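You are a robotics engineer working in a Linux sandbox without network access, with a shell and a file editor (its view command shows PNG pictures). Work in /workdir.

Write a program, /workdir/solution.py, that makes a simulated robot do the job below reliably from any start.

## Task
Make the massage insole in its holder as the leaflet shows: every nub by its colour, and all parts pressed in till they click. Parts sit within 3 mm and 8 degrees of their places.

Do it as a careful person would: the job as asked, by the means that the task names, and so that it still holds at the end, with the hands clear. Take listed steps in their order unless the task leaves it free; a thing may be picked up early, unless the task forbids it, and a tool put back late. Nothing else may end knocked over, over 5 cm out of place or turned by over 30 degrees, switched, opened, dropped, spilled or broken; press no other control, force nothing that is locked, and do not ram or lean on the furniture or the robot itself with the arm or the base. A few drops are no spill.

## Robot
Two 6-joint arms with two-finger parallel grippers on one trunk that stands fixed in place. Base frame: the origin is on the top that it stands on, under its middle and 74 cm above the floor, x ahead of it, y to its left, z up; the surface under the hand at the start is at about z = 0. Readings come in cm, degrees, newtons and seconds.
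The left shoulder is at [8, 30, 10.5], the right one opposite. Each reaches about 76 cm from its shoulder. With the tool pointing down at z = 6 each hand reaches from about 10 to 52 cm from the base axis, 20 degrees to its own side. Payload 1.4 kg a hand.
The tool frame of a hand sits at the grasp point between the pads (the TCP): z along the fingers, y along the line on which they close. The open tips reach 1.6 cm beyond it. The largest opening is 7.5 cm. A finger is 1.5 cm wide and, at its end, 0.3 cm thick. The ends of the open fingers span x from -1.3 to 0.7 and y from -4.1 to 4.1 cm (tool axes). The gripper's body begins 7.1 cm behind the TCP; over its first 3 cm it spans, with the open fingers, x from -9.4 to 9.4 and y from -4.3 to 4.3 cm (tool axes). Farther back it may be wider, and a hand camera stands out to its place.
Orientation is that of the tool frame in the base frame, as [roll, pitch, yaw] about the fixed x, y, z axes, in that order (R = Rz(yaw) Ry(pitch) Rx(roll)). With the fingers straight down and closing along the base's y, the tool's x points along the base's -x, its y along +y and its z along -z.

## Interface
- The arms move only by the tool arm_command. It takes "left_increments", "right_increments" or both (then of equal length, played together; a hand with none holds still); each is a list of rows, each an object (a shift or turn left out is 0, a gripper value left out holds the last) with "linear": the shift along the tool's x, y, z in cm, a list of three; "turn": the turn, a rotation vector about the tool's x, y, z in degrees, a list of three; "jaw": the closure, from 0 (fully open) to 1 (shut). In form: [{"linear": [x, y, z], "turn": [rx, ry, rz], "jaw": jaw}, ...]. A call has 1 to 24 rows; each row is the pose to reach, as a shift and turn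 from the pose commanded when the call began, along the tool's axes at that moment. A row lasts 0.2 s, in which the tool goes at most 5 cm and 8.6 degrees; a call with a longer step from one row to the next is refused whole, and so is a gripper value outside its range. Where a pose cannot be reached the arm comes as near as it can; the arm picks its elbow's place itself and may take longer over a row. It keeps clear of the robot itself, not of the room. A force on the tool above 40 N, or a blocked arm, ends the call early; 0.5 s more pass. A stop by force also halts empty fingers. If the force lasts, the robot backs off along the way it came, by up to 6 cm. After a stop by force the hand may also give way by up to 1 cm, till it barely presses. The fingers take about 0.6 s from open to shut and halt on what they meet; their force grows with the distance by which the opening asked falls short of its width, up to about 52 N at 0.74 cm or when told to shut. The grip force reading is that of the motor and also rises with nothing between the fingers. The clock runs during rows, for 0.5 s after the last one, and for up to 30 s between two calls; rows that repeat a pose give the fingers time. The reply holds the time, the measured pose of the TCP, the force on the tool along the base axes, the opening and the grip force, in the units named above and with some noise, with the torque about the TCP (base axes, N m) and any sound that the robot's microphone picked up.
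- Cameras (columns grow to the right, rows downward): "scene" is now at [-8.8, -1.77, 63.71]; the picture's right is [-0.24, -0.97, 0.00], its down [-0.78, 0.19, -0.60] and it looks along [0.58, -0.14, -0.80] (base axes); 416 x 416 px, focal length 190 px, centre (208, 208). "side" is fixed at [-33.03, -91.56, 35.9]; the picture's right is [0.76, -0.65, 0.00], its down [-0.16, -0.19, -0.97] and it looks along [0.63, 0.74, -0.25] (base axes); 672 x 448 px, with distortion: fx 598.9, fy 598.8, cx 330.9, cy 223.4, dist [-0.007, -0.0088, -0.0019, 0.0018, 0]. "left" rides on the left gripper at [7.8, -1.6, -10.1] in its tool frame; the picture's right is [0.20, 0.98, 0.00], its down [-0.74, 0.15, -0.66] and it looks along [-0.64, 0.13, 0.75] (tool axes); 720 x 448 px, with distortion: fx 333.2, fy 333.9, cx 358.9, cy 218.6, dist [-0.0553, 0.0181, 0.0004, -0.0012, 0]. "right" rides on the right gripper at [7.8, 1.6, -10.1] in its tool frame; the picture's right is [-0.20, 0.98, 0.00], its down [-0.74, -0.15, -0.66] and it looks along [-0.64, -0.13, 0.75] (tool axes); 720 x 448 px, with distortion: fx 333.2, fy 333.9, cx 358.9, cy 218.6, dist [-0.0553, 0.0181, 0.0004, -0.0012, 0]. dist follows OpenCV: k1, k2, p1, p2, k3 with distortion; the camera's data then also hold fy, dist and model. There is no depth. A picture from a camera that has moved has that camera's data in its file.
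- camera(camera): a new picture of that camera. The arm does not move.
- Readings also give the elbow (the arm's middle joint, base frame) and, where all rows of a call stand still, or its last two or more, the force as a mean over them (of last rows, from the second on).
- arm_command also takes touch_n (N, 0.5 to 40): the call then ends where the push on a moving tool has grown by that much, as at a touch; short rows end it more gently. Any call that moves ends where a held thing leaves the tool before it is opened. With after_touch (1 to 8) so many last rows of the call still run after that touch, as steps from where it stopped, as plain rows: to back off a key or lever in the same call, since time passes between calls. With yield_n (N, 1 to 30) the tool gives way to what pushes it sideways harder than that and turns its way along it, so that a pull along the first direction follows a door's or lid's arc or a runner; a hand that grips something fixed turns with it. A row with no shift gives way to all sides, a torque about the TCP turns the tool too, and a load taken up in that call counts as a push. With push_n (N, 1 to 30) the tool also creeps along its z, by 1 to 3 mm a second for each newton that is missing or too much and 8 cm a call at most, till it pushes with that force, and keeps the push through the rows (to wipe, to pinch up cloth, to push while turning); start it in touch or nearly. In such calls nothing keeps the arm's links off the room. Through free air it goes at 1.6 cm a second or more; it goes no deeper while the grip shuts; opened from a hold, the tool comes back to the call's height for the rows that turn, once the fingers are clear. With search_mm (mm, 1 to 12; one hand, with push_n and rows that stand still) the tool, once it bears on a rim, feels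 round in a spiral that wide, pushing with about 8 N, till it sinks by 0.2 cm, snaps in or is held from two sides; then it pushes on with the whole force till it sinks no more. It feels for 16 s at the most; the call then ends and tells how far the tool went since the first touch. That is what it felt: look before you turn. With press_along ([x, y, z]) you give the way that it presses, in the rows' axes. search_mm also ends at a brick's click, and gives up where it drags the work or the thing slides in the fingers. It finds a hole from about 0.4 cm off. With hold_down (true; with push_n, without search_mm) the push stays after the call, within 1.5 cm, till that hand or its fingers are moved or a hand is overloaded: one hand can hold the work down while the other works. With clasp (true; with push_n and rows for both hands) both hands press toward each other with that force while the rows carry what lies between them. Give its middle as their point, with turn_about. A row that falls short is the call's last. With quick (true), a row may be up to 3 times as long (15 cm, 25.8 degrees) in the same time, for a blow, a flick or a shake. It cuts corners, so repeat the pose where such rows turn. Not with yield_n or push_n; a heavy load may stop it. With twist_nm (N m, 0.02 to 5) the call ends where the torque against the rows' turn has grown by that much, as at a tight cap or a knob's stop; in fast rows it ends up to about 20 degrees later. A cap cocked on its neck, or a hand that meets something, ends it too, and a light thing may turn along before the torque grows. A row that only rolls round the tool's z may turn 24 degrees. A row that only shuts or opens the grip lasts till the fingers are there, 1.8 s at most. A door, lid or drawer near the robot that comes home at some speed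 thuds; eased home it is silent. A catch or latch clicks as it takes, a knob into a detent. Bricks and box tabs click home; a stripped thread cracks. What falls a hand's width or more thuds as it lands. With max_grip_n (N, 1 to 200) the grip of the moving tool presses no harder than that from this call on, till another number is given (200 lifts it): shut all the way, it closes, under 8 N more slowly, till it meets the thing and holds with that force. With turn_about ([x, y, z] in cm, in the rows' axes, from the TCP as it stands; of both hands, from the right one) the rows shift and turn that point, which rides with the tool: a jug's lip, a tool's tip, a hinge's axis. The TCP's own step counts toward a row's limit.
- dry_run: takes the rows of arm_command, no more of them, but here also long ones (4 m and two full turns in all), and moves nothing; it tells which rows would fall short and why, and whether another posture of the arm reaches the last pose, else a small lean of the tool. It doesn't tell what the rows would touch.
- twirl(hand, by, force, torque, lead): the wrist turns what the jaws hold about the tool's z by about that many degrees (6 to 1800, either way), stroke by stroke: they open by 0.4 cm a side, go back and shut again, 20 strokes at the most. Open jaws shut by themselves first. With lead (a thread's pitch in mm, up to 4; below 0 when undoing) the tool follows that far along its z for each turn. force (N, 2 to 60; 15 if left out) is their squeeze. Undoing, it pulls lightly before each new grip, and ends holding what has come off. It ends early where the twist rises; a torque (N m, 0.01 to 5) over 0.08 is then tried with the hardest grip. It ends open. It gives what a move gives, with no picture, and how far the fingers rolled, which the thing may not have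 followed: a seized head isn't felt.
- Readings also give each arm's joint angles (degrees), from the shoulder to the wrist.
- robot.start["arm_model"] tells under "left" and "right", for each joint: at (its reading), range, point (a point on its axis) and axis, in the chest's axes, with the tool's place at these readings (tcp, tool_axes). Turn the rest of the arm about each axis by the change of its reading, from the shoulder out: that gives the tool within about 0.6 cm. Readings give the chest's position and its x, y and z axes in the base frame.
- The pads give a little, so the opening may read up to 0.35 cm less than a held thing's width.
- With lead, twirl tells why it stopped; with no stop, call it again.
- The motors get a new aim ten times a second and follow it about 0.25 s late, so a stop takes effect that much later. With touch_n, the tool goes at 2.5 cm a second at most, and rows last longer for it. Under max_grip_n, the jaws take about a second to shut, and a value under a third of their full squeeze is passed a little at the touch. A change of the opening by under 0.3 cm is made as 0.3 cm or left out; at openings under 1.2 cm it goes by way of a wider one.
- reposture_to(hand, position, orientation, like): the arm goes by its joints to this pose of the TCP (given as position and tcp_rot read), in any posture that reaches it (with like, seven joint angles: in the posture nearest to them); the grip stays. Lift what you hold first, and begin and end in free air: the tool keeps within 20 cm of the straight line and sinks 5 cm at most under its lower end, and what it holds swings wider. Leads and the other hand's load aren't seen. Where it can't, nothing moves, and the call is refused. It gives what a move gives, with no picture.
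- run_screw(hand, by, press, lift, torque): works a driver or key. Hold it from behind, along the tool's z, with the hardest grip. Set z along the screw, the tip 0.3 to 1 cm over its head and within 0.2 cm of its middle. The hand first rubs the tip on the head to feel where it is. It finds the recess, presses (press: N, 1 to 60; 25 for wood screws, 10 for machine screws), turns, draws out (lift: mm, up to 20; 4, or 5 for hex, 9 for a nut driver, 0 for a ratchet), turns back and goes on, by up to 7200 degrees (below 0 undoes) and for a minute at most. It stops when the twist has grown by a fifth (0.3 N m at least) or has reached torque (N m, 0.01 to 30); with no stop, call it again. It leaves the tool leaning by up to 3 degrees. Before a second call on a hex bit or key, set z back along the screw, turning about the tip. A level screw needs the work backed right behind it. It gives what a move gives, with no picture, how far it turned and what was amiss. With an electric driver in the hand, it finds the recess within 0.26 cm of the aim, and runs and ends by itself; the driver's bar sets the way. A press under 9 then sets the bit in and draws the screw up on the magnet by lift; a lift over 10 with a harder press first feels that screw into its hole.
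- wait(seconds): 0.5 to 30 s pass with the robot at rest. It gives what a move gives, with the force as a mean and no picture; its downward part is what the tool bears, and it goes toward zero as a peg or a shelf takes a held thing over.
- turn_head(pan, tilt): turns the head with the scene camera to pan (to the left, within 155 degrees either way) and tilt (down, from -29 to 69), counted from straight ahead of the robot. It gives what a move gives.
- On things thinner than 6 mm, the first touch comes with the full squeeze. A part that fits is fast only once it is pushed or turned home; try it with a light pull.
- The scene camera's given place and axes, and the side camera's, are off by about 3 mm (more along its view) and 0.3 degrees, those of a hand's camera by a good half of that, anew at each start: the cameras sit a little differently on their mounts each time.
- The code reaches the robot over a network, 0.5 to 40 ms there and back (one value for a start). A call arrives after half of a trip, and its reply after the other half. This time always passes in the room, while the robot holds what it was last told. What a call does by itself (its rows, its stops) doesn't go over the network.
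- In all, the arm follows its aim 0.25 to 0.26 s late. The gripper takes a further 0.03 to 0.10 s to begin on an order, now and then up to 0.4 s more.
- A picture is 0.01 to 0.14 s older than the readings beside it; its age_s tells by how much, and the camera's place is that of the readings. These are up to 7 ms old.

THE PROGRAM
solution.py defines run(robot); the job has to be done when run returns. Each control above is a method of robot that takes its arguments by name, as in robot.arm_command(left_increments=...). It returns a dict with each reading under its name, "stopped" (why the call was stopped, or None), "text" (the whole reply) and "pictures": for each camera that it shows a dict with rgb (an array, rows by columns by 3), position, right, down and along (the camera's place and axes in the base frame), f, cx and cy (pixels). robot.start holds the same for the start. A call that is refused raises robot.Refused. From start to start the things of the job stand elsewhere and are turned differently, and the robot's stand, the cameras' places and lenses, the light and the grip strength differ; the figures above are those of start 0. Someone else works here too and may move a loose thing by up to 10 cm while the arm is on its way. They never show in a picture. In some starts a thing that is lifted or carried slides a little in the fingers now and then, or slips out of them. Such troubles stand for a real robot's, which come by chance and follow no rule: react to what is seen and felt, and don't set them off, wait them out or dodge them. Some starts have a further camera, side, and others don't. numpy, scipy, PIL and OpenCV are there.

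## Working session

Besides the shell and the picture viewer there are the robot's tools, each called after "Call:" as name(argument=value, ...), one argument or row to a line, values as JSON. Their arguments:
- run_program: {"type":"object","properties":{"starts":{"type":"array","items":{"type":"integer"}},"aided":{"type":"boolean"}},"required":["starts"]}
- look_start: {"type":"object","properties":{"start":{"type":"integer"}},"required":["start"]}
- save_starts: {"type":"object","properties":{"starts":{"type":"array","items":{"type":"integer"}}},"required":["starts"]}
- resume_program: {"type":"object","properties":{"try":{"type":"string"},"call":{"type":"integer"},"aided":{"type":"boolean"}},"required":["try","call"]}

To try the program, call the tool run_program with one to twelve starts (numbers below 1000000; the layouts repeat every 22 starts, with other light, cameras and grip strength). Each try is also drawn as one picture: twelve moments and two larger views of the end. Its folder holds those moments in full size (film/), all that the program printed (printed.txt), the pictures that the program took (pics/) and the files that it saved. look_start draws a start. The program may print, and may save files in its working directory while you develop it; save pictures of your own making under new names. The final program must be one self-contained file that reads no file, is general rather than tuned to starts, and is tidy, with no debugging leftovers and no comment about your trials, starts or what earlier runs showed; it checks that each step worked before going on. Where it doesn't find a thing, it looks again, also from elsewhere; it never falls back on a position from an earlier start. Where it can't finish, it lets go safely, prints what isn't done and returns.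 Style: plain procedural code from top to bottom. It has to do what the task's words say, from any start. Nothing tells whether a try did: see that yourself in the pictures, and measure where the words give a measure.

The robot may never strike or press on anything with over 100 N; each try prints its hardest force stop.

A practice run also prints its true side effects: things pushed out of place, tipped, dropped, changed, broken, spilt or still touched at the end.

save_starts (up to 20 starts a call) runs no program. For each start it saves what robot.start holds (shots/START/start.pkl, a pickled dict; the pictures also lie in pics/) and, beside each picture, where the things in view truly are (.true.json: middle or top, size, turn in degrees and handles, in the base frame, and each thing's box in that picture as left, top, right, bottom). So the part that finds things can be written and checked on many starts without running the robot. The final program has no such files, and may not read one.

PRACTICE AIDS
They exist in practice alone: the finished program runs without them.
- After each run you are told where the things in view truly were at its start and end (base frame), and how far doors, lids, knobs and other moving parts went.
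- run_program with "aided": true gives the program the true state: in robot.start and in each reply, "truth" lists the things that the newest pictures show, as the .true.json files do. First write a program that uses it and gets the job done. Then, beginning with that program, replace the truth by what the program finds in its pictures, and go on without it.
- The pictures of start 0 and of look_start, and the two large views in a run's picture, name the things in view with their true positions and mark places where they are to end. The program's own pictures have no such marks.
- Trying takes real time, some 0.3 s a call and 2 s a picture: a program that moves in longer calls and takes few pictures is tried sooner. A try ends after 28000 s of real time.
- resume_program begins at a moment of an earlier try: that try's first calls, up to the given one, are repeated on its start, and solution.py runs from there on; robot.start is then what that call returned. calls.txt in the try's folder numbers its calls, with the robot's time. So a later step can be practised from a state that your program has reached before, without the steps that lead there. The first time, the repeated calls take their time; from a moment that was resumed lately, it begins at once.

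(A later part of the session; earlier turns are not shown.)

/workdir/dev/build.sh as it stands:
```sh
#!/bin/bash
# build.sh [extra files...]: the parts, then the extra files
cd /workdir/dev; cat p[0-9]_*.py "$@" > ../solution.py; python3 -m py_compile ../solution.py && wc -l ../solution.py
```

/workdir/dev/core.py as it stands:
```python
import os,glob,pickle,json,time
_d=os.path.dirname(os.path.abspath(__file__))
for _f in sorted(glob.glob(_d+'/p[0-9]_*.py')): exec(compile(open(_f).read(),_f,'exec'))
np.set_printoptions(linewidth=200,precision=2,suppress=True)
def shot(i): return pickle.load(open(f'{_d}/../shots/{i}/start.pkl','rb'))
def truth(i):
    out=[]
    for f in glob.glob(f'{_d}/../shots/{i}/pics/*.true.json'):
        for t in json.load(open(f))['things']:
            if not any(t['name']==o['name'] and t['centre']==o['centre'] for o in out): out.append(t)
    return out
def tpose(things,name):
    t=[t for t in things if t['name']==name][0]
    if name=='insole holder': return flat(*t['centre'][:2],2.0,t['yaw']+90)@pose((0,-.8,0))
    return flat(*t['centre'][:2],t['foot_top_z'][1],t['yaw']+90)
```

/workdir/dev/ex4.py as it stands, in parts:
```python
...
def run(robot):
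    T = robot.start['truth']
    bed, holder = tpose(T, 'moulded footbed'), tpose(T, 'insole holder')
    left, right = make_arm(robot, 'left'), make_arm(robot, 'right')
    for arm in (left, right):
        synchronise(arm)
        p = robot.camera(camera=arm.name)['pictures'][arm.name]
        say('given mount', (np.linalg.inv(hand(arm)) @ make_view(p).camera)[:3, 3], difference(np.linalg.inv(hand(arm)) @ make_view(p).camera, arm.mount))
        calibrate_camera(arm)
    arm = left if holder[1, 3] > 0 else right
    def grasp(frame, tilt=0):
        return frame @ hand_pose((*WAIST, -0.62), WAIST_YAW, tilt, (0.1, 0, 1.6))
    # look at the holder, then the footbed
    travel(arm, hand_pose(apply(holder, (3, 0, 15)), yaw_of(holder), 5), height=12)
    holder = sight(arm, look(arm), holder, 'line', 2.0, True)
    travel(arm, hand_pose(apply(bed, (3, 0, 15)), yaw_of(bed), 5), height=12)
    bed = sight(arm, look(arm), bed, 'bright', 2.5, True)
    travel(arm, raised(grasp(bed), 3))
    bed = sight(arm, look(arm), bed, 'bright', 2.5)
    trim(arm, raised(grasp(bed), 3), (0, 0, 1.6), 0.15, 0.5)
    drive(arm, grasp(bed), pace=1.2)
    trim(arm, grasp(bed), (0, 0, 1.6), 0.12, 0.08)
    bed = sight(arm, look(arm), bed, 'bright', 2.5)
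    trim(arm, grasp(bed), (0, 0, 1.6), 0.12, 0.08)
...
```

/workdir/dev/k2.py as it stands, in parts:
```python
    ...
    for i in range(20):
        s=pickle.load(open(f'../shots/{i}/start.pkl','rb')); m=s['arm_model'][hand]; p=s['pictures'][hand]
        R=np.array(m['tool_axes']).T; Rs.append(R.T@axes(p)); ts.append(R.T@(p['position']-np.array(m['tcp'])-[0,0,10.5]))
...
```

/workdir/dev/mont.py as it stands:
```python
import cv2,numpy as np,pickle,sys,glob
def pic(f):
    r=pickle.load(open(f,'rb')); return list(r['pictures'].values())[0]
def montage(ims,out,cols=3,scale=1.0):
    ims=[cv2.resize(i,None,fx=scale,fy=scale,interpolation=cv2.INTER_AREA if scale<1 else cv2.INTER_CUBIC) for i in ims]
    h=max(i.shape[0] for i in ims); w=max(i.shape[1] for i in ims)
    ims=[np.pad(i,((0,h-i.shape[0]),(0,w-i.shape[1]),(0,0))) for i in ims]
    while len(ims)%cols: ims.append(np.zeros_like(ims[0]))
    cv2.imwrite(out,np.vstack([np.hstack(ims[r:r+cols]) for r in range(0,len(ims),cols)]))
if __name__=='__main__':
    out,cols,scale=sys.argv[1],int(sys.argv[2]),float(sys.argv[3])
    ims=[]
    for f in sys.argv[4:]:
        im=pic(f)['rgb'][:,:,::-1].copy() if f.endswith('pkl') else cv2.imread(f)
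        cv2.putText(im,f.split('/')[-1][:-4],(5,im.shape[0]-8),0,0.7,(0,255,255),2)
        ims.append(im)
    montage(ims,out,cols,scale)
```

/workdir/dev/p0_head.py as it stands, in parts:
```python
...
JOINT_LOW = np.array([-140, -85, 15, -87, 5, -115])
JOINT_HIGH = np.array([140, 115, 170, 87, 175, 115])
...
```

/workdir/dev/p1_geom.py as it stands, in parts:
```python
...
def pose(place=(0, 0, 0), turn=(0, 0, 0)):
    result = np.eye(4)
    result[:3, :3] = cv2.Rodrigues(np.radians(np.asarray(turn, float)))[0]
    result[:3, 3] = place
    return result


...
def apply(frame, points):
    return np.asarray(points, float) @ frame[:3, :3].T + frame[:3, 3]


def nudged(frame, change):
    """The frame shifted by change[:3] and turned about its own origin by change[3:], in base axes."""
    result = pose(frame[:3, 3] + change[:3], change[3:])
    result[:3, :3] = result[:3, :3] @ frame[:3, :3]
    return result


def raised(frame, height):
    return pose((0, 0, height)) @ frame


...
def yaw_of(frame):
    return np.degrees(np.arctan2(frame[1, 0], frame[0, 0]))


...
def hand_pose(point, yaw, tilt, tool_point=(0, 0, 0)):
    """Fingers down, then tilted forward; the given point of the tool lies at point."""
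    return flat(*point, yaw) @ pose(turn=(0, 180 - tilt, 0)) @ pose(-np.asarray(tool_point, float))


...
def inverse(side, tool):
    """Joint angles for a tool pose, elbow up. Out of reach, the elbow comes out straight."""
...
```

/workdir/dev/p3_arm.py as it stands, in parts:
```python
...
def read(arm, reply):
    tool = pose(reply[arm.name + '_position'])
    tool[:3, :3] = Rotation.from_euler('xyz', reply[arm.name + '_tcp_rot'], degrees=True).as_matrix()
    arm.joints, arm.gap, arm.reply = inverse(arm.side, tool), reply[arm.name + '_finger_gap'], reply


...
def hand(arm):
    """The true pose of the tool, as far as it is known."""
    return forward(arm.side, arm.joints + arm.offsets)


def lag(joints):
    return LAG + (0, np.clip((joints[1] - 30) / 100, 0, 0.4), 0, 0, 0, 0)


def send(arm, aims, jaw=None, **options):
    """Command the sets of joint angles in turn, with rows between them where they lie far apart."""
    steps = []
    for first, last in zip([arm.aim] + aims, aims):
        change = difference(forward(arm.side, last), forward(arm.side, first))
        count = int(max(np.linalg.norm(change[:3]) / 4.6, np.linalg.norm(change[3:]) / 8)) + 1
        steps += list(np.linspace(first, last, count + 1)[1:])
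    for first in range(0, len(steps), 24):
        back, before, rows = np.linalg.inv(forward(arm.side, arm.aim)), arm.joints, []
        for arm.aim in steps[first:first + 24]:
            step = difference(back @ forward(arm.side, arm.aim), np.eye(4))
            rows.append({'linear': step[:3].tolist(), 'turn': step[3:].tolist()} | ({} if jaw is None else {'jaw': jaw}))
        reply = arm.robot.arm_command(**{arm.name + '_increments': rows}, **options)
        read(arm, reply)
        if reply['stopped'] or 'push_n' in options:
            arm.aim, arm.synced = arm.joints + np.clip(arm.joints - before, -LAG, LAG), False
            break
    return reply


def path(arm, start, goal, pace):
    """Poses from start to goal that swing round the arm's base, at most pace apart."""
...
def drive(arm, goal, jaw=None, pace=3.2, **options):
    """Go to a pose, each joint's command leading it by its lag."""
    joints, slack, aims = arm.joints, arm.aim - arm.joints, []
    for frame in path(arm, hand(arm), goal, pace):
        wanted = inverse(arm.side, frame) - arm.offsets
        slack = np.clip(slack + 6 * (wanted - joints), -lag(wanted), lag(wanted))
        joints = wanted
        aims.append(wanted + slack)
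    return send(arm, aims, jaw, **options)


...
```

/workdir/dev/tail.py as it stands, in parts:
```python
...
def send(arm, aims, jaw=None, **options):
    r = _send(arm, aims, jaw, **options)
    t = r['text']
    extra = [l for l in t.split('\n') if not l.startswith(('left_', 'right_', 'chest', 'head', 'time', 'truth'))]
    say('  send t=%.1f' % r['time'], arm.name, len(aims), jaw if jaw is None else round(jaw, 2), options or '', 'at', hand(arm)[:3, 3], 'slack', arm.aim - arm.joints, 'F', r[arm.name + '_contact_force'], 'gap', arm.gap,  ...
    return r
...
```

Call:
run_program(
  starts=[3,0],
  aided=true,
)

```text
start 3: the program ran to its end; ended at 52 s after 61 calls; force stops 0; side effects: none; picture: runs/007_start3/film.png
truly, at the start (base frame, cm): insole holder middle [30.6, 5.7, 1.5], turned -91.0 degrees; moulded footbed middle [31.9, 25.9, 2.1], turned -92.0 degrees; heel cushion middle [25.3, 38.9, 1.9], turned -92.0 degrees; arch support middle [37.3, 38.5, 2.1], turned -92.0 degrees; black massage nub middle [27.7, -13.5, 2.1], turned -91.0 degrees; yellow massage nub middle [39.7, -13.7, 2.1], turned -91.0 degrees; blue massage nub middle [21.7, -13.4, 2.1], turned -91.0 degrees; black massage nub middle [33.5, -19.6, 2.1], turned -91.0 degrees; yellow massage nub middle [27.5, -19.5, 2.1], turned -91.0 degrees; yellow massage nub middle [21.5, -19.4, 2.1], turned -91.0 degrees; blue massage nub middle [33.4, -25.6, 2.1], turned -91.0 degrees; blue massage nub middle [27.4, -25.5, 2.1], turned -91.0 degrees; black massage nub middle [21.4, -25.4, 2.1], turned -91.0 degrees; black massage nub middle [33.7, -13.6, 2.1], turned -91.0 degrees; footbed board middle [32.1, 31.7, 0.9], turned -92.0 degrees; nub board middle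 [30.5, -21.1, 0.9], turned -91.0 degrees
truly, at the end (base frame, cm): insole holder middle [30.6, 5.7, 1.5], turned -91.0 degrees; moulded footbed middle [31.9, 26.3, 2.1], turned -92.0 degrees; heel cushion middle [25.3, 38.9, 1.9], turned -92.0 degrees; arch support middle [37.3, 38.5, 2.1], turned -92.0 degrees; black massage nub middle [27.7, -13.5, 2.1], turned -91.0 degrees; yellow massage nub middle [39.7, -13.7, 2.1], turned -91.0 degrees; blue massage nub middle [21.7, -13.4, 2.1], turned -91.0 degrees; black massage nub middle [33.5, -19.6, 2.1], turned -91.0 degrees; yellow massage nub middle [27.5, -19.5, 2.1], turned -91.0 degrees; yellow massage nub middle [21.5, -19.4, 2.1], turned -91.0 degrees; blue massage nub middle [33.4, -25.6, 2.1], turned -91.0 degrees; blue massage nub middle [27.4, -25.5, 2.1], turned -91.0 degrees; black massage nub middle [21.4, -25.4, 2.1], turned -91.0 degrees; black massage nub middle [33.7, -13.6, 2.1], turned -91.0 degrees; nub board middle [30.5, -21.1, 0.9], turned -91.0 degrees; massage insole leaflet middle [59.3, 8.1, 13.3], turned -91.0 degrees

start 0: the program crashed; ended at 14 s after 18 calls; force stops 0; side effects: none; picture: runs/007_start0/film.png
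truly, at the start (base frame, cm): insole holder middle [31.5, -19.1, 1.5], turned -87.0 degrees; moulded footbed middle [30.6, 7.5, 2.1], turned -93.0 degrees; heel cushion middle [24.3, 20.7, 1.9], turned -93.0 degrees; arch support middle [36.3, 20.0, 2.1], turned -93.0 degrees; black massage nub middle [26.2, -33.5, 2.1], turned -89.0 degrees; yellow massage nub middle [38.2, -33.4, 2.1], turned -89.0 degrees; blue massage nub middle [20.2, -33.6, 2.1], turned -89.0 degrees; black massage nub middle [32.3, -39.4, 2.1], turned -89.0 degrees; yellow massage nub middle [26.3, -39.5, 2.1], turned -89.0 degrees; yellow massage nub middle [20.3, -39.6, 2.1], turned -89.0 degrees; blue massage nub middle [32.3, -45.4, 2.1], turned -89.0 degrees; blue massage nub middle [26.3, -45.5, 2.1], turned -89.0 degrees; black massage nub middle [20.3, -45.6, 2.1], turned -89.0 degrees; black massage nub middle [32.2, -33.4, 2.1], turned -89.0 degrees; footbed board middle [30.9, 13.3, 0.9], turned -93.0 degrees; work t-shirt middle [30.2, 48.2, 4.8], its own corners (two of the hem, then the upper outer ends) [[31.1, 38.8, 0.8], [28.3, 49.2, 0.6], [43.1, 40.1, 1.6], [24.3, 41.3, 0.5]], the middle of its top edge [33.5, 59.2, 0.8], 12% lying open
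truly, at the end (base frame, cm): insole holder middle [31.5, -19.1, 1.5], turned -87.0 degrees; moulded footbed middle [30.6, 7.5, 2.1], turned -93.0 degrees; heel cushion middle [24.3, 20.7, 1.9], turned -93.0 degrees; arch support middle [36.3, 20.0, 2.1], turned -93.0 degrees; black massage nub middle [26.2, -33.5, 2.1], turned -89.0 degrees; yellow massage nub middle [38.2, -33.4, 2.1], turned -89.0 degrees; blue massage nub middle [20.2, -33.6, 2.1], turned -89.0 degrees; black massage nub middle [32.3, -39.4, 2.1], turned -89.0 degrees; yellow massage nub middle [26.3, -39.5, 2.1], turned -89.0 degrees; yellow massage nub middle [20.3, -39.6, 2.1], turned -89.0 degrees; blue massage nub middle [32.3, -45.4, 2.1], turned -89.0 degrees; blue massage nub middle [26.3, -45.5, 2.1], turned -89.0 degrees; black massage nub middle [20.3, -45.6, 2.1], turned -89.0 degrees; black massage nub middle [32.2, -33.4, 2.1], turned -89.0 degrees; footbed board middle [30.9, 13.3, 0.9], turned -93.0 degrees; nub board middle [29.3, -41.0, 0.9], turned -89.0 degrees
Traceback (most recent call last):
  File "solution.py", line 585, in run
    trim(arm, raised(grasp(bed), 3), (0, 0, 1.6), 0.15, 0.5)
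    ~~~~^^^^^^^^^^^^^^^^^^^^^^^^^^^^^^^^^^^^^^^^^^^^^^^^^^^^
  File "solution.py", line 547, in trim
    ok = _trim(arm, goal, point, *a, **k)
  File "solution.py", line 447, in trim
    if send(arm, [np.where(step == 0, arm.aim, arm.joints + step + slack)])['stopped']:
       ~~~~^^^^^^^^^^^^^^^^^^^^^^^^^^^^^^^^^^^^^^^^^^^^^^^^^^^^^^^^^^^^^^^^
  File "solution.py", line 522, in send
    r = _send(arm, aims, jaw, **options)
  File "solution.py", line 366, in send
    reply = arm.robot.arm_command(**{arm.name + '_increments': rows}, **options)
Refused: row 6 steps farther than a row can; nothing moved
```

```bash
cd /workdir; python3 - <<'E'
import sys; sys.path.insert(0,'dev')
from core import *
m=shot(0)['arm_model']
print(m['left'])
p='/workdir/dev/p3_arm.py'; s=open(p).read()
s=s.replace('''def lag(joints):''','''def margin(arm, frame):
    """How far from its end the most strained joint stays at a pose."""
    joints = inverse(arm.side, frame) - arm.offsets
    return min(np.min(joints - JOINT_LOW), np.min(JOINT_HIGH - joints))


def bearing(arm, point):
    return np.degrees(np.arctan2(point[1] - 30 * arm.side, point[0] - 6))


def within_reach(arm, frame):
    """The pose, with the fingers leant away from the arm's base as far as it takes to reach it."""
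    angle = np.radians(bearing(arm, frame[:3, 3]))
    leant = [nudged(frame, lean * np.array([0, 0, 0, np.sin(angle), -np.cos(angle), 0])) for lean in range(0, 40, 2)]
    return max(leant, key=lambda option: min(margin(arm, option), 2))


def viewpoint(arm, target, distance, yaw=None):
    """A pose from which the hand's camera sees the target above the fingertips."""
    yaw = bearing(arm, target) if yaw is None else yaw
    options = [hand_pose(target, yaw, tilt, apply(arm.mount, (0, -0.3 * distance, 0.95 * distance)))
               for tilt in range(-10, 41, 5)]
    return max(options, key=lambda option: min(margin(arm, option), 3))


def lag(joints):''')
s=s.replace('''    for frame in path(arm, hand(arm), goal, pace):
        wanted = inverse(arm.side, frame) - arm.offsets''','''    for frame in path(arm, hand(arm), goal, pace):
        if margin(arm, frame) < 0:
            frame = within_reach(arm, frame)
        wanted = inverse(arm.side, frame) - arm.offsets''')
open(p,'w').write(s)
p='/workdir/dev/tail.py'; s=open(p).read()
s=s.replace("'time', 'truth'))","'time', 'truth', 'left joints allow', 'right joints allow'))")
open(p,'w').write(s)
p='/workdir/dev/ex4.py'; s=open(p).read()
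s=s.replace("hand_pose(apply(holder, (3, 0, 15)), yaw_of(holder), 5), height=12","viewpoint(arm, holder[:3, 3], 27), height=11").replace("hand_pose(apply(bed, (3, 0, 15)), yaw_of(bed), 5), height=12","viewpoint(arm, bed[:3, 3], 27), height=11")
s=s.replace("    def grasp(frame, tilt=0):","""    def grasp(frame, tilt=None):
        if tilt is None: tilt = max(range(0, 30, 2), key=lambda t: min(3, *[margin(arm, raised(grasp(f, t), 4)) for f in (bed0, holder0)]))""").replace("    left, right = make","    bed0, holder0 = bed, raised(holder, .8)\n    left, right = make").replace("(0.1, 0, 1.6))","(0.1 + 0.5 * min(tilt / 10, 1), 0, 1.6))")
open(p,'w').write(s)
E
dev/build.sh tail.py ex4.py; cut -c1-250 runs/007_start3/log.txt | head -70
```

```text
{'at': [0.5, 25.23, 0.0, 76.43, 79.08, 89.49, 0.57], 'range': [[-148.0, 173.0], [-88.0, 118.0], [0.0, 0.0], [2.0, 175.0], [-88.0, 88.0], [2.0, 178.0], [-118.0, 118.0]], 'point': [[6.0, 30.0, -4.09], [8.0, 29.98, 0.0], [8.0, 29.98, 0.0], [19.25, 29.88, 23.89], [44.46, 29.66, 24.81], [48.31, 29.63, 17.36], [44.32, 29.63, 13.88]], 'axis': [[0.0, 0.0, -1.0], [0.0088, 1.0, 0.0], [0.0, 0.0, 0.0], [0.0088, 1.0, 0.0], [0.0088, 1.0, 0.0], [0.9999, -0.0088, -0.0128], [0.0129, 0.0088, 0.9999]], 'slides': [False, False, False, False, False, False, False], 'tcp': [39.75, 29.51, 0.84], 'tool_axes': [[-0.9999, -0.0012, 0.0129], [-0.0013, 1.0, -0.0087], [-0.0129, -0.0088, -0.9999]]}
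647 ../solution.py
given mount [  7.79  -1.65 -10.14] [ 0.02 -0.03 -0.04 -0.08 -0.   -0.03]
  fit - dark n 93 share 0.91 at [-0.23 -0.05  0.28] yaw 0.1 slant 0.2 moved [-0.23 -0.05  0.28 -0.16  0.1   0.15] sd [0.01 0.01 0.01 0.11 0.11 0.13]
given mount [  7.83   1.67 -10.01] [ 0.06  0.05  0.09 -0.14 -0.03 -0.05]
  fit - dark n 92 share 0.90 at [ 0.11  0.01 -0.13] yaw -0.0 slant 0.2 moved [ 0.11  0.01 -0.13 -0.   -0.19 -0.01] sd [0.01 0.01 0.01 0.11 0.11 0.12]
  send t=4.1 left 10 None  at [35.96  9.11 15.79] slack [ 7.6   2.09 -6.14  3.63  1.49  7.35] F [-4.9, 4.0, -3.5] gap 7.5 0.1  left hand out of reach, approached as far as the arm can: row 8 (row 8: joint 4 at its end (1 is at the shoulder); short by
LOOK 1 left
score 0.5561820098331997
  fit 1 line n 75 share 1.00 at [30.62  3.88  2.27] yaw 0.3 slant 1.7 moved [ 0.03 -0.02  0.27 -1.55  0.57  1.34] sd [0.07 0.05 0.17 1.39 0.99 0.5 ]
  learn left [ 0.    0.11  0.14 -0.04  1.04 -0.13] left over z 0.00 slant 0.59
  send t=6.6 left 7 None  at [37.31 30.16 16.14] slack [ 7.62 -6.29  4.59 -0.14  0.43  7.42] F [1.8, -0.9, 0.5] gap 7.5 0.0  left joints allow a turn about the tool's z of: [120.0, -120.0]
LOOK 2 left
score 0.587200437273298
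  fit 2 bright n 166 share 1.00 at [32.26 25.88  2.36] yaw -0.2 slant 1.2 moved [-0.04  0.58 -0.14 -1.1  -0.42 -4.23] sd [0.01 0.01 0.04 0.28 0.2  0.09]
  learn left [-0.   -0.02 -0.03  0.58  1.95 -0.25] left over z -0.01 slant 0.21
  send t=8.6 left 6 None  at [29.43 31.06  6.97] slack [ 9.76 -5.88  3.53  0.65 -0.1   9.11] F [-1.2, -1.1, -0.7] gap 7.5 0.0  left joints allow a turn about the tool's z of: [110.0, -140.0]
  send t=9.6 left 2 None  at [29.63 31.17  5.4 ] slack [ 9.75 -6.79  4.42  0.32  0.43  9.2 ] F [4.6, 1.7, 1.2] gap 7.5 0.1  left joints allow a turn about the tool's z of: [110.0, -140.0]
LOOK 3 left
  fit 3 bright n 179 share 1.00 at [31.85 26.35  2.5 ] yaw -0.5 slant 0.1 moved [-0.11 -0.02  0.01  0.26  0.03 -0.17] sd [0.01 0.   0.01 0.15 0.05 0.03]
  learn left [-0.   -0.01 -0.03  0.6   1.92 -0.36] left over z -0.00 slant 0.01
  send t=10.4 left 1 None  at [28.82 31.33  5.32] slack [ 9.33 -6.48  4.11  0.92  0.03  8.82] F [4.4, -0.5, 1.5] gap 7.5 0.1  left joints allow a turn about the tool's z of: [110.0, -140.0]
  send t=11.2 left 1 None  at [28.64 31.2   5.35] slack [ 9.45 -6.31  3.81  0.89 -0.36  9.23] F [-2.0, -0.5, -0.6] gap 7.5 0.1  left joints allow a turn about the tool's z of: [110.0, -140.0]
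  send t=11.9 left 1 None  at [28.67 31.28  5.36] slack [ 9.66 -6.17  3.7   1.03  0.18  9.25] F [1.8, 0.0, 0.1] gap 7.5 0.0  left joints allow a turn about the tool's z of: [110.0, -140.0]
  send t=12.6 left 1 None  at [28.69 31.37  5.36] slack [ 9.67 -6.19  3.7   1.12  0.18  9.25] F [2.4, -0.6, 0.0] gap 7.5 0.0  left joints allow a turn about the tool's z of: [110.0, -140.0]
  send t=13.4 left 1 None  at [28.64 31.28  5.35] slack [ 9.7  -6.24  3.72  1.01 -0.33  9.29] F [2.3, 0.0, 0.4] gap 7.5 0.1  left joints allow a turn about the tool's z of: [110.0, -140.0]
  send t=14.1 left 1 None  at [28.67 31.37  5.34] slack [ 9.66 -6.18  3.63  1.16  0.16  9.25] F [3.1, 0.1, -0.4] gap 7.5 0.1  left joints allow a turn about the tool's z of: [110.0, -140.0]
  trim False [-1.28 -4.49  1.14] [ 0.09 -1.97 -0.51]
  send t=16.0 left 6 None  at [29.74 32.14  4.04] slack [10.43 -4.33  6.03 -1.79 -1.8  10.41] F [4.7, 3.2, 14.0] gap 7.47 0.1  left joints allow a turn about the tool's z of: [110.0, -140.0]
  send t=16.7 left 1 None  at [29.71 32.18  4.04] slack [ 9.83 -4.47  6.41 -1.08 -2.43  9.92] F [4.0, 2.1, 13.6] gap 7.47 0.0  left joints allow a turn about the tool's z of: [110.0, -140.0]
  send t=17.5 left 1 None  at [29.7  32.17  4.04] slack [ 9.86 -4.51  6.39 -1.06 -2.34  9.96] F [4.2, 2.7, 13.0] gap 7.47 0.0  left joints allow a turn about the tool's z of: [110.0, -140.0]
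  send t=18.2 left 1 None  at [29.7  32.17  4.04] slack [ 9.87 -4.5   6.38 -1.05 -2.34  9.96] F [3.2, 2.1, 12.8] gap 7.47 0.0  left joints allow a turn about the tool's z of: [110.0, -140.0]
  send t=19.0 left 1 None  at [29.7  32.16  4.04] slack [ 9.9  -4.52  6.4  -1.08 -2.24 10.  ] F [3.9, 2.7, 12.9] gap 7.47 0.0  left joints allow a turn about the tool's z of: [110.0, -140.0]
  send t=19.7 left 1 None  at [29.7  32.16  4.03] slack [ 9.9  -4.54  6.4  -1.07 -2.24  9.99] F [3.1, 2.2, 12.9] gap 7.47 0.0  left joints allow a turn about the tool's z of: [110.0, -140.0]
  send t=20.5 left 1 None  at [29.69 32.16  4.03] slack [ 9.9  -4.52  6.38 -1.07 -2.24  9.99] F [3.9, 2.0, 12.5] gap 7.47 0.0  left joints allow a turn about the tool's z of: [110.0, -140.0]
  trim False [-2.37 -5.34 -0.55] [-1.94  0.72 -0.04]
LOOK 4 left
  fit 4 bright n 8 share 0.05 at [32.14 26.67  2.56] yaw -0.9 slant 0.6 moved [ 0.31  0.32  0.06  0.25  0.54 -0.27] sd [0.26 0.04 0.22 0.94 0.73 0.15]
  learn left [-0.   -0.01 -0.04  0.59  1.91 -0.29] left over z 0.07 slant 0.58
  send t=21.4 left 1 None  at [29.69 32.2   4.01] slack [ 9.61 -3.71  5.25  0.39 -1.85  9.44] F [-1.0, 1.6, 11.1] gap 7.47 0.0  left joints allow a turn about the tool's z of: [110.0, -140.0]
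  send t=22.1 left 1 None  at [29.74 32.17  4.  ] slack [ 9.58 -4.07  5.61 -0.83 -1.75  9.5 ] F [2.3, 2.5, 11.9] gap 7.47 0.2  left joints allow a turn about the tool's z of: [110.0, -140.0]
  send t=22.8 left 1 None  at [29.73 32.19  4.  ] slack [ 9.58 -4.04  5.61 -0.88 -1.79  9.5 ] F [0.3, 1.7, 11.4] gap 7.47 0.0  left joints allow a turn about the tool's z of: [110.0, -140.0]
  send t=23.6 left 1 None  at [29.73 32.18  4.  ] slack [ 9.56 -4.05  5.62 -0.88 -1.78  9.48] F [0.1, 1.2, 12.0] gap 7.47 0.0  left joints allow a turn about the tool's z of: [110.0, -140.0]
  send t=24.3 left 1 None  at [29.73 32.18  4.  ] slack [ 9.56 -4.05  5.62 -0.88 -1.79  9.48] F [0.7, 0.4, 11.0] gap 7.47 0.1  left joints allow a turn about the tool's z of: [110.0, -140.0]
  send t=25.1 left 1 None  at [29.73 32.18  4.  ] slack [ 9.58 -4.05  5.62 -0.88 -1.79  9.4 ] F [-0.1, 0.5, 10.7] gap 7.47 0.1  left joints allow a turn about the tool's z of: [110.0, -140.0]
  trim False [-2.07 -5.02 -0.41] [-1.39  0.69 -0.29]
  send t=26.2 left 1 1.0  at [29.21 30.67  3.88] slack [ 9.21 -4.11  5.3  -1.75  2.75  8.77] F [0.2, -0.4, 10.1] gap 0.0 42.3  left joints allow a turn about the tool's z of: [110.0, -140.0]
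LOOK 5 left
  send t=27.8 left 5 None  at [31.47 34.64  7.79] slack [ 7.84 -7.62  4.6   0.96  0.47  7.47] F [0.1, -1.4, -2.1] gap 0.0 42.2  left joints allow a turn about the tool's z of: [100.0, -140.0]
LOOK 6 left
  fit 6 bright n 23 share 0.15 at [34.38 29.15  6.74] yaw -1.5 slant 5.2 moved [ 0.44  0.1   0.01  1.18  1.18 -1.48] sd [0.02 0.03 0.04 0.56 0.13 0.2 ]
  send t=29.9 left 7 None  at [29.87 22.14  6.73] slack [10.38 -3.21  0.58  0.89  1.41 10.38] F [2.6, -0.5, 0.5] gap 0.0 42.0  left joints allow a turn about the tool's z of: [130.0, -110.0]
LOOK 7 left
  fit 7 bright n 21 share 0.13 at [32.92 16.59  5.35] yaw -1.2 slant 1.9 moved [-0.07 -0.21 -0.18 -0.96 -0.9  -1.49] sd [0.14 0.02 0.09 0.98 0.64 0.3 ]
  fit 7 line n 76 share 0.97 at [30.96  5.03  2.02] yaw 0.7 slant 0.4 moved [ 0.11  0.63  0.02  0.37 -0.5   0.47] sd [0.12 0.11 0.11 0.32 0.2  0.24]
  learn left [-0.   -0.01  0.01  0.64  1.94 -0.13] left over z -0.02 slant 0.27
  send t=31.8 left 6 None  at [30.01 14.83  7.36] slack [ 9.24  0.51 -2.9   2.1   1.04  9.32] F [-2.2, 2.2, -0.4] gap 0.0 41.8  left joints allow a turn about the tool's z of: [150.0, -90.0]
LOOK 8 left
  fit 8 bright n 25 share 0.16 at [33.38  9.36  5.49] yaw 1.8 slant 1.2 moved [ 0.13 -0.07 -0.36 -0.65 -1.69  0.92] sd [0.03 0.01 0.05 0.53 0.21 0.12]
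  fit 8 line n 46 share 1.00 at [30.72  5.06  1.97] yaw 0.7 slant 0.3 moved [-0.24  0.   -0.01  0.02 -0.05 -0.17] sd [0.11 0.12 0.14 0.39 0.34 0.25]
  send t=32.9 left 2 None  at [30.44 14.63  6.13] slack [ 8.94  0.63 -1.8   1.17  0.54  8.71] F [0.0, 1.2, 2.4] gap 0.0 42.7  left joints allow a turn about the tool's z of: [150.0, -90.0]
LOOK 9 left
  fit 9 bright n 16 share 0.11 at [33.52  9.2   4.41] yaw 3.4 slant 1.2 moved [-0.22  0.07  0.21 -0.63  0.41  2.14] sd [0.04 0.02 0.05 0.66 0.2  0.19]
  fit 9 line n 49 share 1.00 at [30.74  4.98  1.98] yaw 0.6 slant 0.3 moved [-0.22 -0.08 -0.   -0.01 -0.02 -0.27] sd [0.11 0.12 0.13 0.39 0.33 0.25]
  send t=33.7 left 1 None  at [30.37 14.52  5.92] slack [ 8.22  0.28 -1.98  0.95 -0.18  8.  ] F [-2.4, 0.2, -0.2] gap 0.0 41.6  left joints allow a turn about the tool's z of: [140.0, -100.0]
  send t=34.5 left 1 None  at [30.45 14.55  5.78] slack [ 8.17 -0.2  -1.94  0.69 -0.3   7.75] F [-3.0, 0.4, 0.0] gap 0.0 41.7  left joints allow a turn about the tool's z of: [140.0, -100.0]
  send t=35.2 left 1 None  at [30.59 14.59  5.78] slack [ 8.33 -0.56 -1.75  0.71 -0.    8.3 ] F [-2.9, 1.4, -1.0] gap 0.0 41.7  left joints allow a turn about the tool's z of: [140.0, -100.0]
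  send t=36.0 left 1 None  at [30.62 14.66  5.82] slack [ 8.41 -0.61 -1.72  0.84 -0.03  8.23] F [-2.4, 0.0, -1.0] gap 0.0 41.9  left joints allow a turn about the tool's z of: [140.0, -100.0]
  send t=37.1 left 1 None  at [29.86 15.51  5.33] slack [ 9.33 -0.9  -1.87  1.45  0.86  9.18] F [1.1, 1.2, 0.2] gap 0.0 42.4  left joints allow a turn about the tool's z of: [140.0, -100.0]
  send t=37.9 left 1 None  at [29.78 15.08  5.61] slack [ 8.8   0.92 -3.21  2.12  0.45  8.74] F [-3.2, 2.0, -0.1] gap 0.0 42.1  left joints allow a turn about the tool's z of: [150.0, -100.0]
  trim False [-1.66 -4.52  0.83] [-0.14 -0.7  -0.16]
  send t=40.6 left 11 None  at [30.64 14.9   4.39] slack [ 8.96  0.04 -2.57  1.58  0.46  8.91] F [-0.8, 1.2, -1.2] gap 0.0 41.6  left joints allow a turn about the tool's z of: [140.0, -100.0]
```

```bash
cd /workdir; python3 - <<'E'
p='/workdir/dev/p3_arm.py'; s=open(p).read()
s=s.replace("if reply['stopped'] or 'push_n' in options:","if reply['stopped'] or 'push_n' in options or 'out of reach' in reply['text']:")
open(p,'w').write(s)
E
dev/build.sh tail.py ex4.py
```

```text
647 ../solution.py
```

Call:
run_program(
  starts=[3,0],
  aided=true,
)

```text
start 3: the program ran to its end; ended at 29 s after 38 calls; force stops 0; side effects: none; picture: runs/008_start3/film.png
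truly, at the start (base frame, cm): insole holder middle [30.6, 5.7, 1.5], turned -91.0 degrees; moulded footbed middle [31.9, 25.9, 2.1], turned -92.0 degrees; heel cushion middle [25.3, 38.9, 1.9], turned -92.0 degrees; arch support middle [37.3, 38.5, 2.1], turned -92.0 degrees; black massage nub middle [27.7, -13.5, 2.1], turned -91.0 degrees; yellow massage nub middle [39.7, -13.7, 2.1], turned -91.0 degrees; blue massage nub middle [21.7, -13.4, 2.1], turned -91.0 degrees; black massage nub middle [33.5, -19.6, 2.1], turned -91.0 degrees; yellow massage nub middle [27.5, -19.5, 2.1], turned -91.0 degrees; yellow massage nub middle [21.5, -19.4, 2.1], turned -91.0 degrees; blue massage nub middle [33.4, -25.6, 2.1], turned -91.0 degrees; blue massage nub middle [27.4, -25.5, 2.1], turned -91.0 degrees; black massage nub middle [21.4, -25.4, 2.1], turned -91.0 degrees; black massage nub middle [33.7, -13.6, 2.1], turned -91.0 degrees; footbed board middle [32.1, 31.7, 0.9], turned -92.0 degrees; nub board middle [30.5, -21.1, 0.9], turned -91.0 degrees
truly, at the end (base frame, cm): insole holder middle [30.6, 5.7, 1.5], turned -91.0 degrees; moulded footbed middle [30.6, 4.9, 2.4], turned -90.0 degrees; heel cushion middle [25.3, 38.9, 1.9], turned -92.0 degrees; arch support middle [37.3, 38.5, 2.1], turned -92.0 degrees; black massage nub middle [27.7, -13.5, 2.1], turned -91.0 degrees; yellow massage nub middle [39.7, -13.7, 2.1], turned -91.0 degrees; blue massage nub middle [21.7, -13.4, 2.1], turned -91.0 degrees; black massage nub middle [33.5, -19.6, 2.1], turned -91.0 degrees; yellow massage nub middle [27.5, -19.5, 2.1], turned -91.0 degrees; yellow massage nub middle [21.5, -19.4, 2.1], turned -91.0 degrees; blue massage nub middle [33.4, -25.6, 2.1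], turned -91.0 degrees; blue massage nub middle [27.4, -25.5, 2.1], turned -91.0 degrees; black massage nub middle [21.4, -25.4, 2.1], turned -91.0 degrees; black massage nub middle [33.7, -13.6, 2.1], turned -91.0 degrees; nub board middle [30.5, -21.1, 0.9], turned -91.0 degrees; footbed board middle [32.1, 31.7, 0.9], turned -92.0 degrees

start 0: the program ran to its end; ended at 49 s after 56 calls; force stops 0; side effects: none; picture: runs/008_start0/film.png
truly, at the start (base frame, cm): insole holder middle [31.5, -19.1, 1.5], turned -87.0 degrees; moulded footbed middle [30.6, 7.5, 2.1], turned -93.0 degrees; heel cushion middle [24.3, 20.7, 1.9], turned -93.0 degrees; arch support middle [36.3, 20.0, 2.1], turned -93.0 degrees; black massage nub middle [26.2, -33.5, 2.1], turned -89.0 degrees; yellow massage nub middle [38.2, -33.4, 2.1], turned -89.0 degrees; blue massage nub middle [20.2, -33.6, 2.1], turned -89.0 degrees; black massage nub middle [32.3, -39.4, 2.1], turned -89.0 degrees; yellow massage nub middle [26.3, -39.5, 2.1], turned -89.0 degrees; yellow massage nub middle [20.3, -39.6, 2.1], turned -89.0 degrees; blue massage nub middle [32.3, -45.4, 2.1], turned -89.0 degrees; blue massage nub middle [26.3, -45.5, 2.1], turned -89.0 degrees; black massage nub middle [20.3, -45.6, 2.1], turned -89.0 degrees; black massage nub middle [32.2, -33.4, 2.1], turned -89.0 degrees; footbed board middle [30.9, 13.3, 0.9], turned -93.0 degrees; work t-shirt middle [30.2, 48.2, 4.8], its own corners (two of the hem, then the upper outer ends) [[31.1, 38.8, 0.8], [28.3, 49.2, 0.6], [43.1, 40.1, 1.6], [24.3, 41.3, 0.5]], the middle of its top edge [33.5, 59.2, 0.8], 12% lying open
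truly, at the end (base frame, cm): insole holder middle [31.5, -19.1, 1.5], turned -87.0 degrees; moulded footbed middle [31.9, -20.2, 2.9], turned -87.0 degrees; heel cushion middle [24.3, 20.7, 1.9], turned -93.0 degrees; arch support middle [36.3, 20.0, 2.1], turned -93.0 degrees; black massage nub middle [26.2, -33.5, 2.1], turned -89.0 degrees; yellow massage nub middle [38.2, -33.4, 2.1], turned -89.0 degrees; blue massage nub middle [20.2, -33.6, 2.1], turned -89.0 degrees; black massage nub middle [32.3, -39.4, 2.1], turned -89.0 degrees; yellow massage nub middle [26.3, -39.5, 2.1], turned -89.0 degrees; yellow massage nub middle [20.3, -39.6, 2.1], turned -89.0 degrees; blue massage nub middle [32.3, -45.4, 2.1], turned -89.0 degrees; blue massage nub middle [26.3, -45.5, 2.1], turned -89.0 degrees; black massage nub middle [20.3, -45.6, 2.1], turned -89.0 degrees; black massage nub middle [32.2, -33.4, 2.1], turned -89.0 degrees; footbed board middle [30.9, 13.3, 0.9], turned -93.0 degrees; work t-shirt middle [30.2, 48.2, 4.8], its own corners (two of the hem, then the upper outer ends) [[31.1, 38.8, 0.8], [28.3, 49.2, 0.6], [43.1, 40.1, 1.6], [24.3, 41.3, 0.5]], the middle of its top edge [33.5, 59.2, 0.8], 12% lying open
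```

```bash
cd /workdir; cut -c1-200 runs/008_start0/log.txt | tail -n +5; python3 dev/show.py 008_start0 3 0.7 - 1 2 3 4 5 6 7 8 9 10 11 13
```

```text
  send t=6.6 right 20 None  at [ 27.48 -20.92  15.95] slack [ 0.16 -0.3   0.13  0.32  0.54  0.19] F [-0.2, -0.6, -0.5] gap 7.5 0.1  
LOOK 1 right
score 0.7814881461007255
  fit 1 line n 138 share 1.00 at [ 32.45 -20.     2.08] yaw 1.2 slant 3.1 moved [-0.49  0.1   0.08 -1.1  -2.87  0.14] sd [0.03 0.01 0.04 0.44 0.21 0.07]
  learn right [-0.   -0.02 -0.05  2.16 -2.02  0.37] left over z 0.03 slant 0.15
  send t=9.4 right 10 None  at [27.46  3.37 16.31] slack [ 0.37  0.45 -0.29  0.07  0.34 -0.31] F [-2.3, -4.7, -3.9] gap 7.5 0.0  
LOOK 2 right
score 0.8640987532479423
  fit 2 bright n 282 share 1.00 at [29.62  8.08  3.25] yaw -5.3 slant 1.3 moved [-0.18 -0.62  0.75  1.11  0.67  1.72] sd [0.01 0.01 0.01 0.11 0.08 0.06]
  learn right [ 0.    1.01 -0.53  1.88 -1.38 -2.22] left over z 0.24 slant 0.26
  send t=13.4 right 15 None  at [25.55  8.81  7.77] slack [ 0.2   0.6   0.    0.06 -0.4   0.31] F [1.8, 2.2, 2.8] gap 7.5 0.1  
  send t=14.1 right 1 None  at [25.74  8.65  6.53] slack [-0.07 -0.08  0.32 -0.33 -0.14 -0.07] F [0.4, 2.9, 1.4] gap 7.5 0.0  
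LOOK 3 right
  fit 3 bright n 247 share 1.00 at [29.97  8.06  2.78] yaw -3.0 slant 0.3 moved [-0.13 -0.02  0.05  0.07 -0.   -0.16] sd [0.01 0.   0.01 0.11 0.04 0.02]
  learn right [ 0.01  1.29 -0.68  1.84 -1.26 -1.66] left over z 0.14 slant 0.21
  send t=15.0 right 1 None  at [25.56  8.88  6.39] slack [-0.18 -0.13  0.29 -0.26 -0.54 -0.42] F [2.1, 4.7, 0.7] gap 7.5 0.1  
  trim True [ 0.04 -0.04  0.23] [-0.12 -0.74 -0.25]
  send t=16.3 right 4 None  at [25.49  8.82  3.53] slack [ 0.12 -0.14  0.46 -0.46  0.22  0.2 ] F [-0.4, -2.2, 0.7] gap 7.5 0.2  
  send t=17.1 right 1 None  at [25.52  8.83  3.53] slack [ 0.15 -0.17  0.51 -0.48  0.22  0.66] F [0.4, 1.3, 1.0] gap 7.5 0.1  
  send t=17.8 right 1 None  at [25.52  8.83  3.53] slack [ 0.15 -0.17  0.51 -0.48  0.22  0.62] F [1.0, 0.1, -0.1] gap 7.5 0.0  
  send t=18.6 right 1 None  at [25.51  8.83  3.53] slack [ 0.14 -0.16  0.49 -0.48  0.22  0.61] F [0.5, -0.2, 0.9] gap 7.5 0.1  
  send t=19.3 right 1 None  at [25.51  8.83  3.53] slack [ 0.14 -0.16  0.49 -0.48  0.22  0.64] F [1.9, 0.1, -0.9] gap 7.5 0.0  
  send t=20.1 right 1 None  at [25.51  8.83  3.53] slack [ 0.14 -0.16  0.49 -0.48  0.22  0.64] F [0.5, 0.4, -0.1] gap 7.5 0.0  
  send t=20.8 right 1 None  at [25.5   8.83  3.53] slack [ 0.13 -0.15  0.46 -0.47  0.22  0.63] F [-0.2, 0.1, 0.1] gap 7.5 0.2  
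  trim False [0.07 0.02 0.09] [0.25 0.12 0.22]
LOOK 4 right
  fit 4 bright n 173 share 0.98 at [29.8   8.27  2.67] yaw -3.2 slant 0.2 moved [-0.24  0.18  0.02 -0.01 -0.06  0.31] sd [0.01 0.   0.01 0.13 0.05 0.03]
  learn right [ 0.01  1.4  -0.72  1.84 -1.28 -1.72] left over z 0.10 slant 0.15
  send t=21.7 right 1 None  at [25.31  9.01  3.45] slack [ 0.08 -0.13  0.27 -0.2  -0.51  0.23] F [0.4, -1.1, 0.6] gap 7.5 0.0  
  send t=22.4 right 1 None  at [25.37  8.87  3.5 ] slack [ 0.26 -0.21 -0.69  0.38  0.01 -0.16] F [-1.7, -2.3, -1.7] gap 7.5 0.1  
  send t=23.2 right 1 None  at [25.3   9.09  3.79] slack [ 0.14 -0.13 -0.2   0.04 -0.49  0.27] F [-1.3, -2.8, -1.2] gap 7.5 0.0  
  send t=23.9 right 1 None  at [25.36  8.96  3.37] slack [ 0.1  -0.13  0.2  -0.02  0.23 -0.27] F [-1.1, -1.1, -0.6] gap 7.5 0.0  
  send t=24.6 right 1 None  at [25.2   8.93  3.44] slack [ 0.11 -0.1  -1.06  0.66 -0.13 -0.28] F [-2.1, -4.4, -2.2] gap 7.5 0.1  
  send t=25.4 right 1 None  at [25.35  8.87  3.48] slack [ 0.12 -0.2  -0.63  0.3   0.2  -0.25] F [0.2, -0.2, -1.1] gap 7.5 0.0  
  trim False [-0.01  0.13  0.09] [-0.02 -0.41 -0.15]
  send t=26.8 right 1 1.0  at [25.41  8.92  3.65] slack [ 0.15 -0.01 -0.57  0.36  0.2  -0.22] F [3.1, 4.5, 0.4] gap 4.4 48.3  
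LOOK 5 right
  send t=28.4 right 5 None  at [25.44  8.87  8.35] slack [ 0.22  0.29 -0.87  0.68  0.21 -0.05] F [-1.2, -3.8, -2.3] gap 4.39 46.3  
LOOK 6 right
  fit 6 bright n 33 share 0.28 at [29.98  7.9   7.46] yaw -5.6 slant 0.8 moved [ 0.09 -0.38 -0.01  0.62  0.03 -2.52] sd [0.02 0.01 0.02 1.73 0.3  0.12]
  send t=32.3 right 16 None  at [ 25.91 -27.15   7.61] slack [-0.53 -0.35  0.26 -0.28 -0.1  -0.67] F [2.7, 1.0, 0.2] gap 4.39 47.1  
LOOK 7 right
  fit 7 bright n 36 share 0.31 at [ 30.55 -27.65   6.68] yaw 0.8 slant 0.3 moved [ 0.02 -0.03 -0.04  0.91 -0.29 -0.1 ] sd [0.02 0.01 0.02 0.86 0.2  0.12]
  fit 7 line n 86 share 1.00 at [ 31.28 -19.86   1.58] yaw 2.7 slant 0.6 moved [ 0.54 -0.31 -0.45 -0.45  0.49  1.83] sd [0.04 0.01 0.06 0.55 0.12 0.08]
  learn right [-0.    1.81 -1.59  2.15 -1.41 -2.3 ] left over z -0.19 slant 0.39
  send t=33.8 right 4 None  at [ 26.73 -19.51   7.49] slack [ 0.29  0.58 -0.96  0.56  0.46  0.42] F [-1.4, -1.9, -1.0] gap 4.37 46.8  
LOOK 8 right
  fit 8 bright n 39 share 0.33 at [ 31.31 -19.78   6.58] yaw 4.9 slant 0.9 moved [-0.06  0.03  0.05 -0.47 -0.05  1.59] sd [0.02 0.01 0.02 0.77 0.16 0.09]
  fit 8 line n 0 share 0.00 at [ 31.5  -19.77   1.81] yaw 3.3 slant 0.4 moved [0. 0. 0. 0. 0. 0.] sd [0.3 0.3 0.2 0.4 0.4 1. ]
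  send t=34.6 right 1 None  at [ 26.85 -19.39   5.19] slack [-0.29  0.66  0.1  -0.01 -0.38  0.6 ] F [0.6, 0.9, 1.1] gap 4.37 47.2  
LOOK 9 right
  fit 9 bright n 40 share 0.34 at [ 31.46 -19.79   4.27] yaw 3.1 slant 1.0 moved [ 0.03 -0.02 -0.02  1.21 -0.02 -0.4 ] sd [0.01 0.01 0.01 1.22 0.12 0.1 ]
  fit 9 line n 0 share 0.00 at [ 31.5  -19.77   1.81] yaw 3.3 slant 0.4 moved [0. 0. 0. 0. 0. 0.] sd [0.3 0.3 0.2 0.4 0.4 1. ]
  send t=35.5 right 1 None  at [ 26.82 -19.5    5.05] slack [-0.07  0.32  0.03  0.02 -0.26 -0.05] F [-2.6, 0.0, -0.3] gap 4.37 46.6  
  send t=36.2 right 1 None  at [ 26.94 -19.35   5.24] slack [-0.18 -0.68  0.09 -0.34 -0.56 -0.15] F [2.2, 1.8, -0.2] gap 4.37 46.9  
  send t=37.0 right 1 None  at [ 26.78 -19.3    5.34] slack [-0.41 -0.46  0.08  0.26 -0.61  0.13] F [1.3, -0.5, 0.0] gap 4.37 46.6  
  send t=37.7 right 1 None  at [ 26.99 -19.52   5.29] slack [-0.07 -0.43  0.01 -0.32  0.31  0.07] F [0.7, -0.2, -0.5] gap 4.37 47.2  
  send t=38.5 right 1 None  at [ 26.99 -19.36   5.31] slack [-0.06 -0.46  0.06 -0.2  -0.48 -0.41] F [0.0, 0.0, -0.2] gap 4.37 46.6  
  send t=39.2 right 1 None  at [ 26.86 -19.41   5.33] slack [ 0.02 -0.49  0.08  0.4  -0.27 -0.03] F [1.8, 0.9, 0.2] gap 4.37 47.1  
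  trim False [0.03 0.   0.  ] [-1.96  0.22 -0.23]
  send t=40.1 right 2 None  at [ 27.09 -19.41   4.32] slack [0.3  0.72 0.43 0.09 0.07 0.43] F [-1.6, -2.9, 2.1] gap 4.39 46.9  
  send t=40.9 right 1 None  at [ 26.97 -19.36   4.31] slack [ 0.17  0.73  0.34  0.77 -0.76  0.3 ] F [0.7, -1.4, 1.6] gap 4.37 46.8  
  send t=41.6 right 1 None  at [ 26.98 -19.37   4.31] slack [ 0.14  0.67  0.4   0.61 -0.85  0.27] F [-0.3, -1.2, 1.0] gap 4.37 46.9  
  trim False [-0.09  0.01 -0.01] [ 0.17  0.53 -0.04]
LOOK 10 right
  send t=43.0 right 4 None  at [ 27.18 -19.4    4.02] slack [-0.14  1.46  1.59 -1.54 -0.76 -0.4 ] F [0.9, 0.6, 10.6] gap 4.37 46.6  
LOOK 11 right
  send t=44.4 right 1 0.0  at [ 27.18 -19.44   4.11] slack [-0.14  1.6   1.67 -1.72 -0.9  -0.4 ] F [0.5, -1.2, 0.8] gap 7.46 0.1  
LOOK 12 right
  send t=45.8 right 4 None  at [ 27.13 -19.5    7.93] slack [ 0.08 -0.58 -0.95  0.75 -0.2  -0.06] F [-0.7, -0.2, -1.0] gap 7.46 0.0  
  send t=46.6 right 1 None  at [ 27.09 -19.5   10.92] slack [ 0.03 -0.51 -0.76  0.54 -0.24 -0.11] F [-0.3, -0.4, -2.1] gap 7.46 0.0  
  send t=48.5 right 7 None  at [ 28.84 -20.36  16.15] slack [-0.13  0.43 -0.68  0.41 -0.38 -0.7 ] F [-3.1, -0.3, -3.7] gap 7.46 0.0  
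LOOK 13 right
  fit 13 bright n 246 share 0.97 at [ 31.74 -20.01   3.36] yaw 3.6 slant 4.2 moved [ 0.24 -0.25  0.75 -3.81 -1.08  0.27] sd [0.01 0.   0.03 0.2  0.11 0.04]
  learn right [-0.06  1.63 -0.93  1.75 -1.99 -3.56] left over z 0.36 slant 3.68
```

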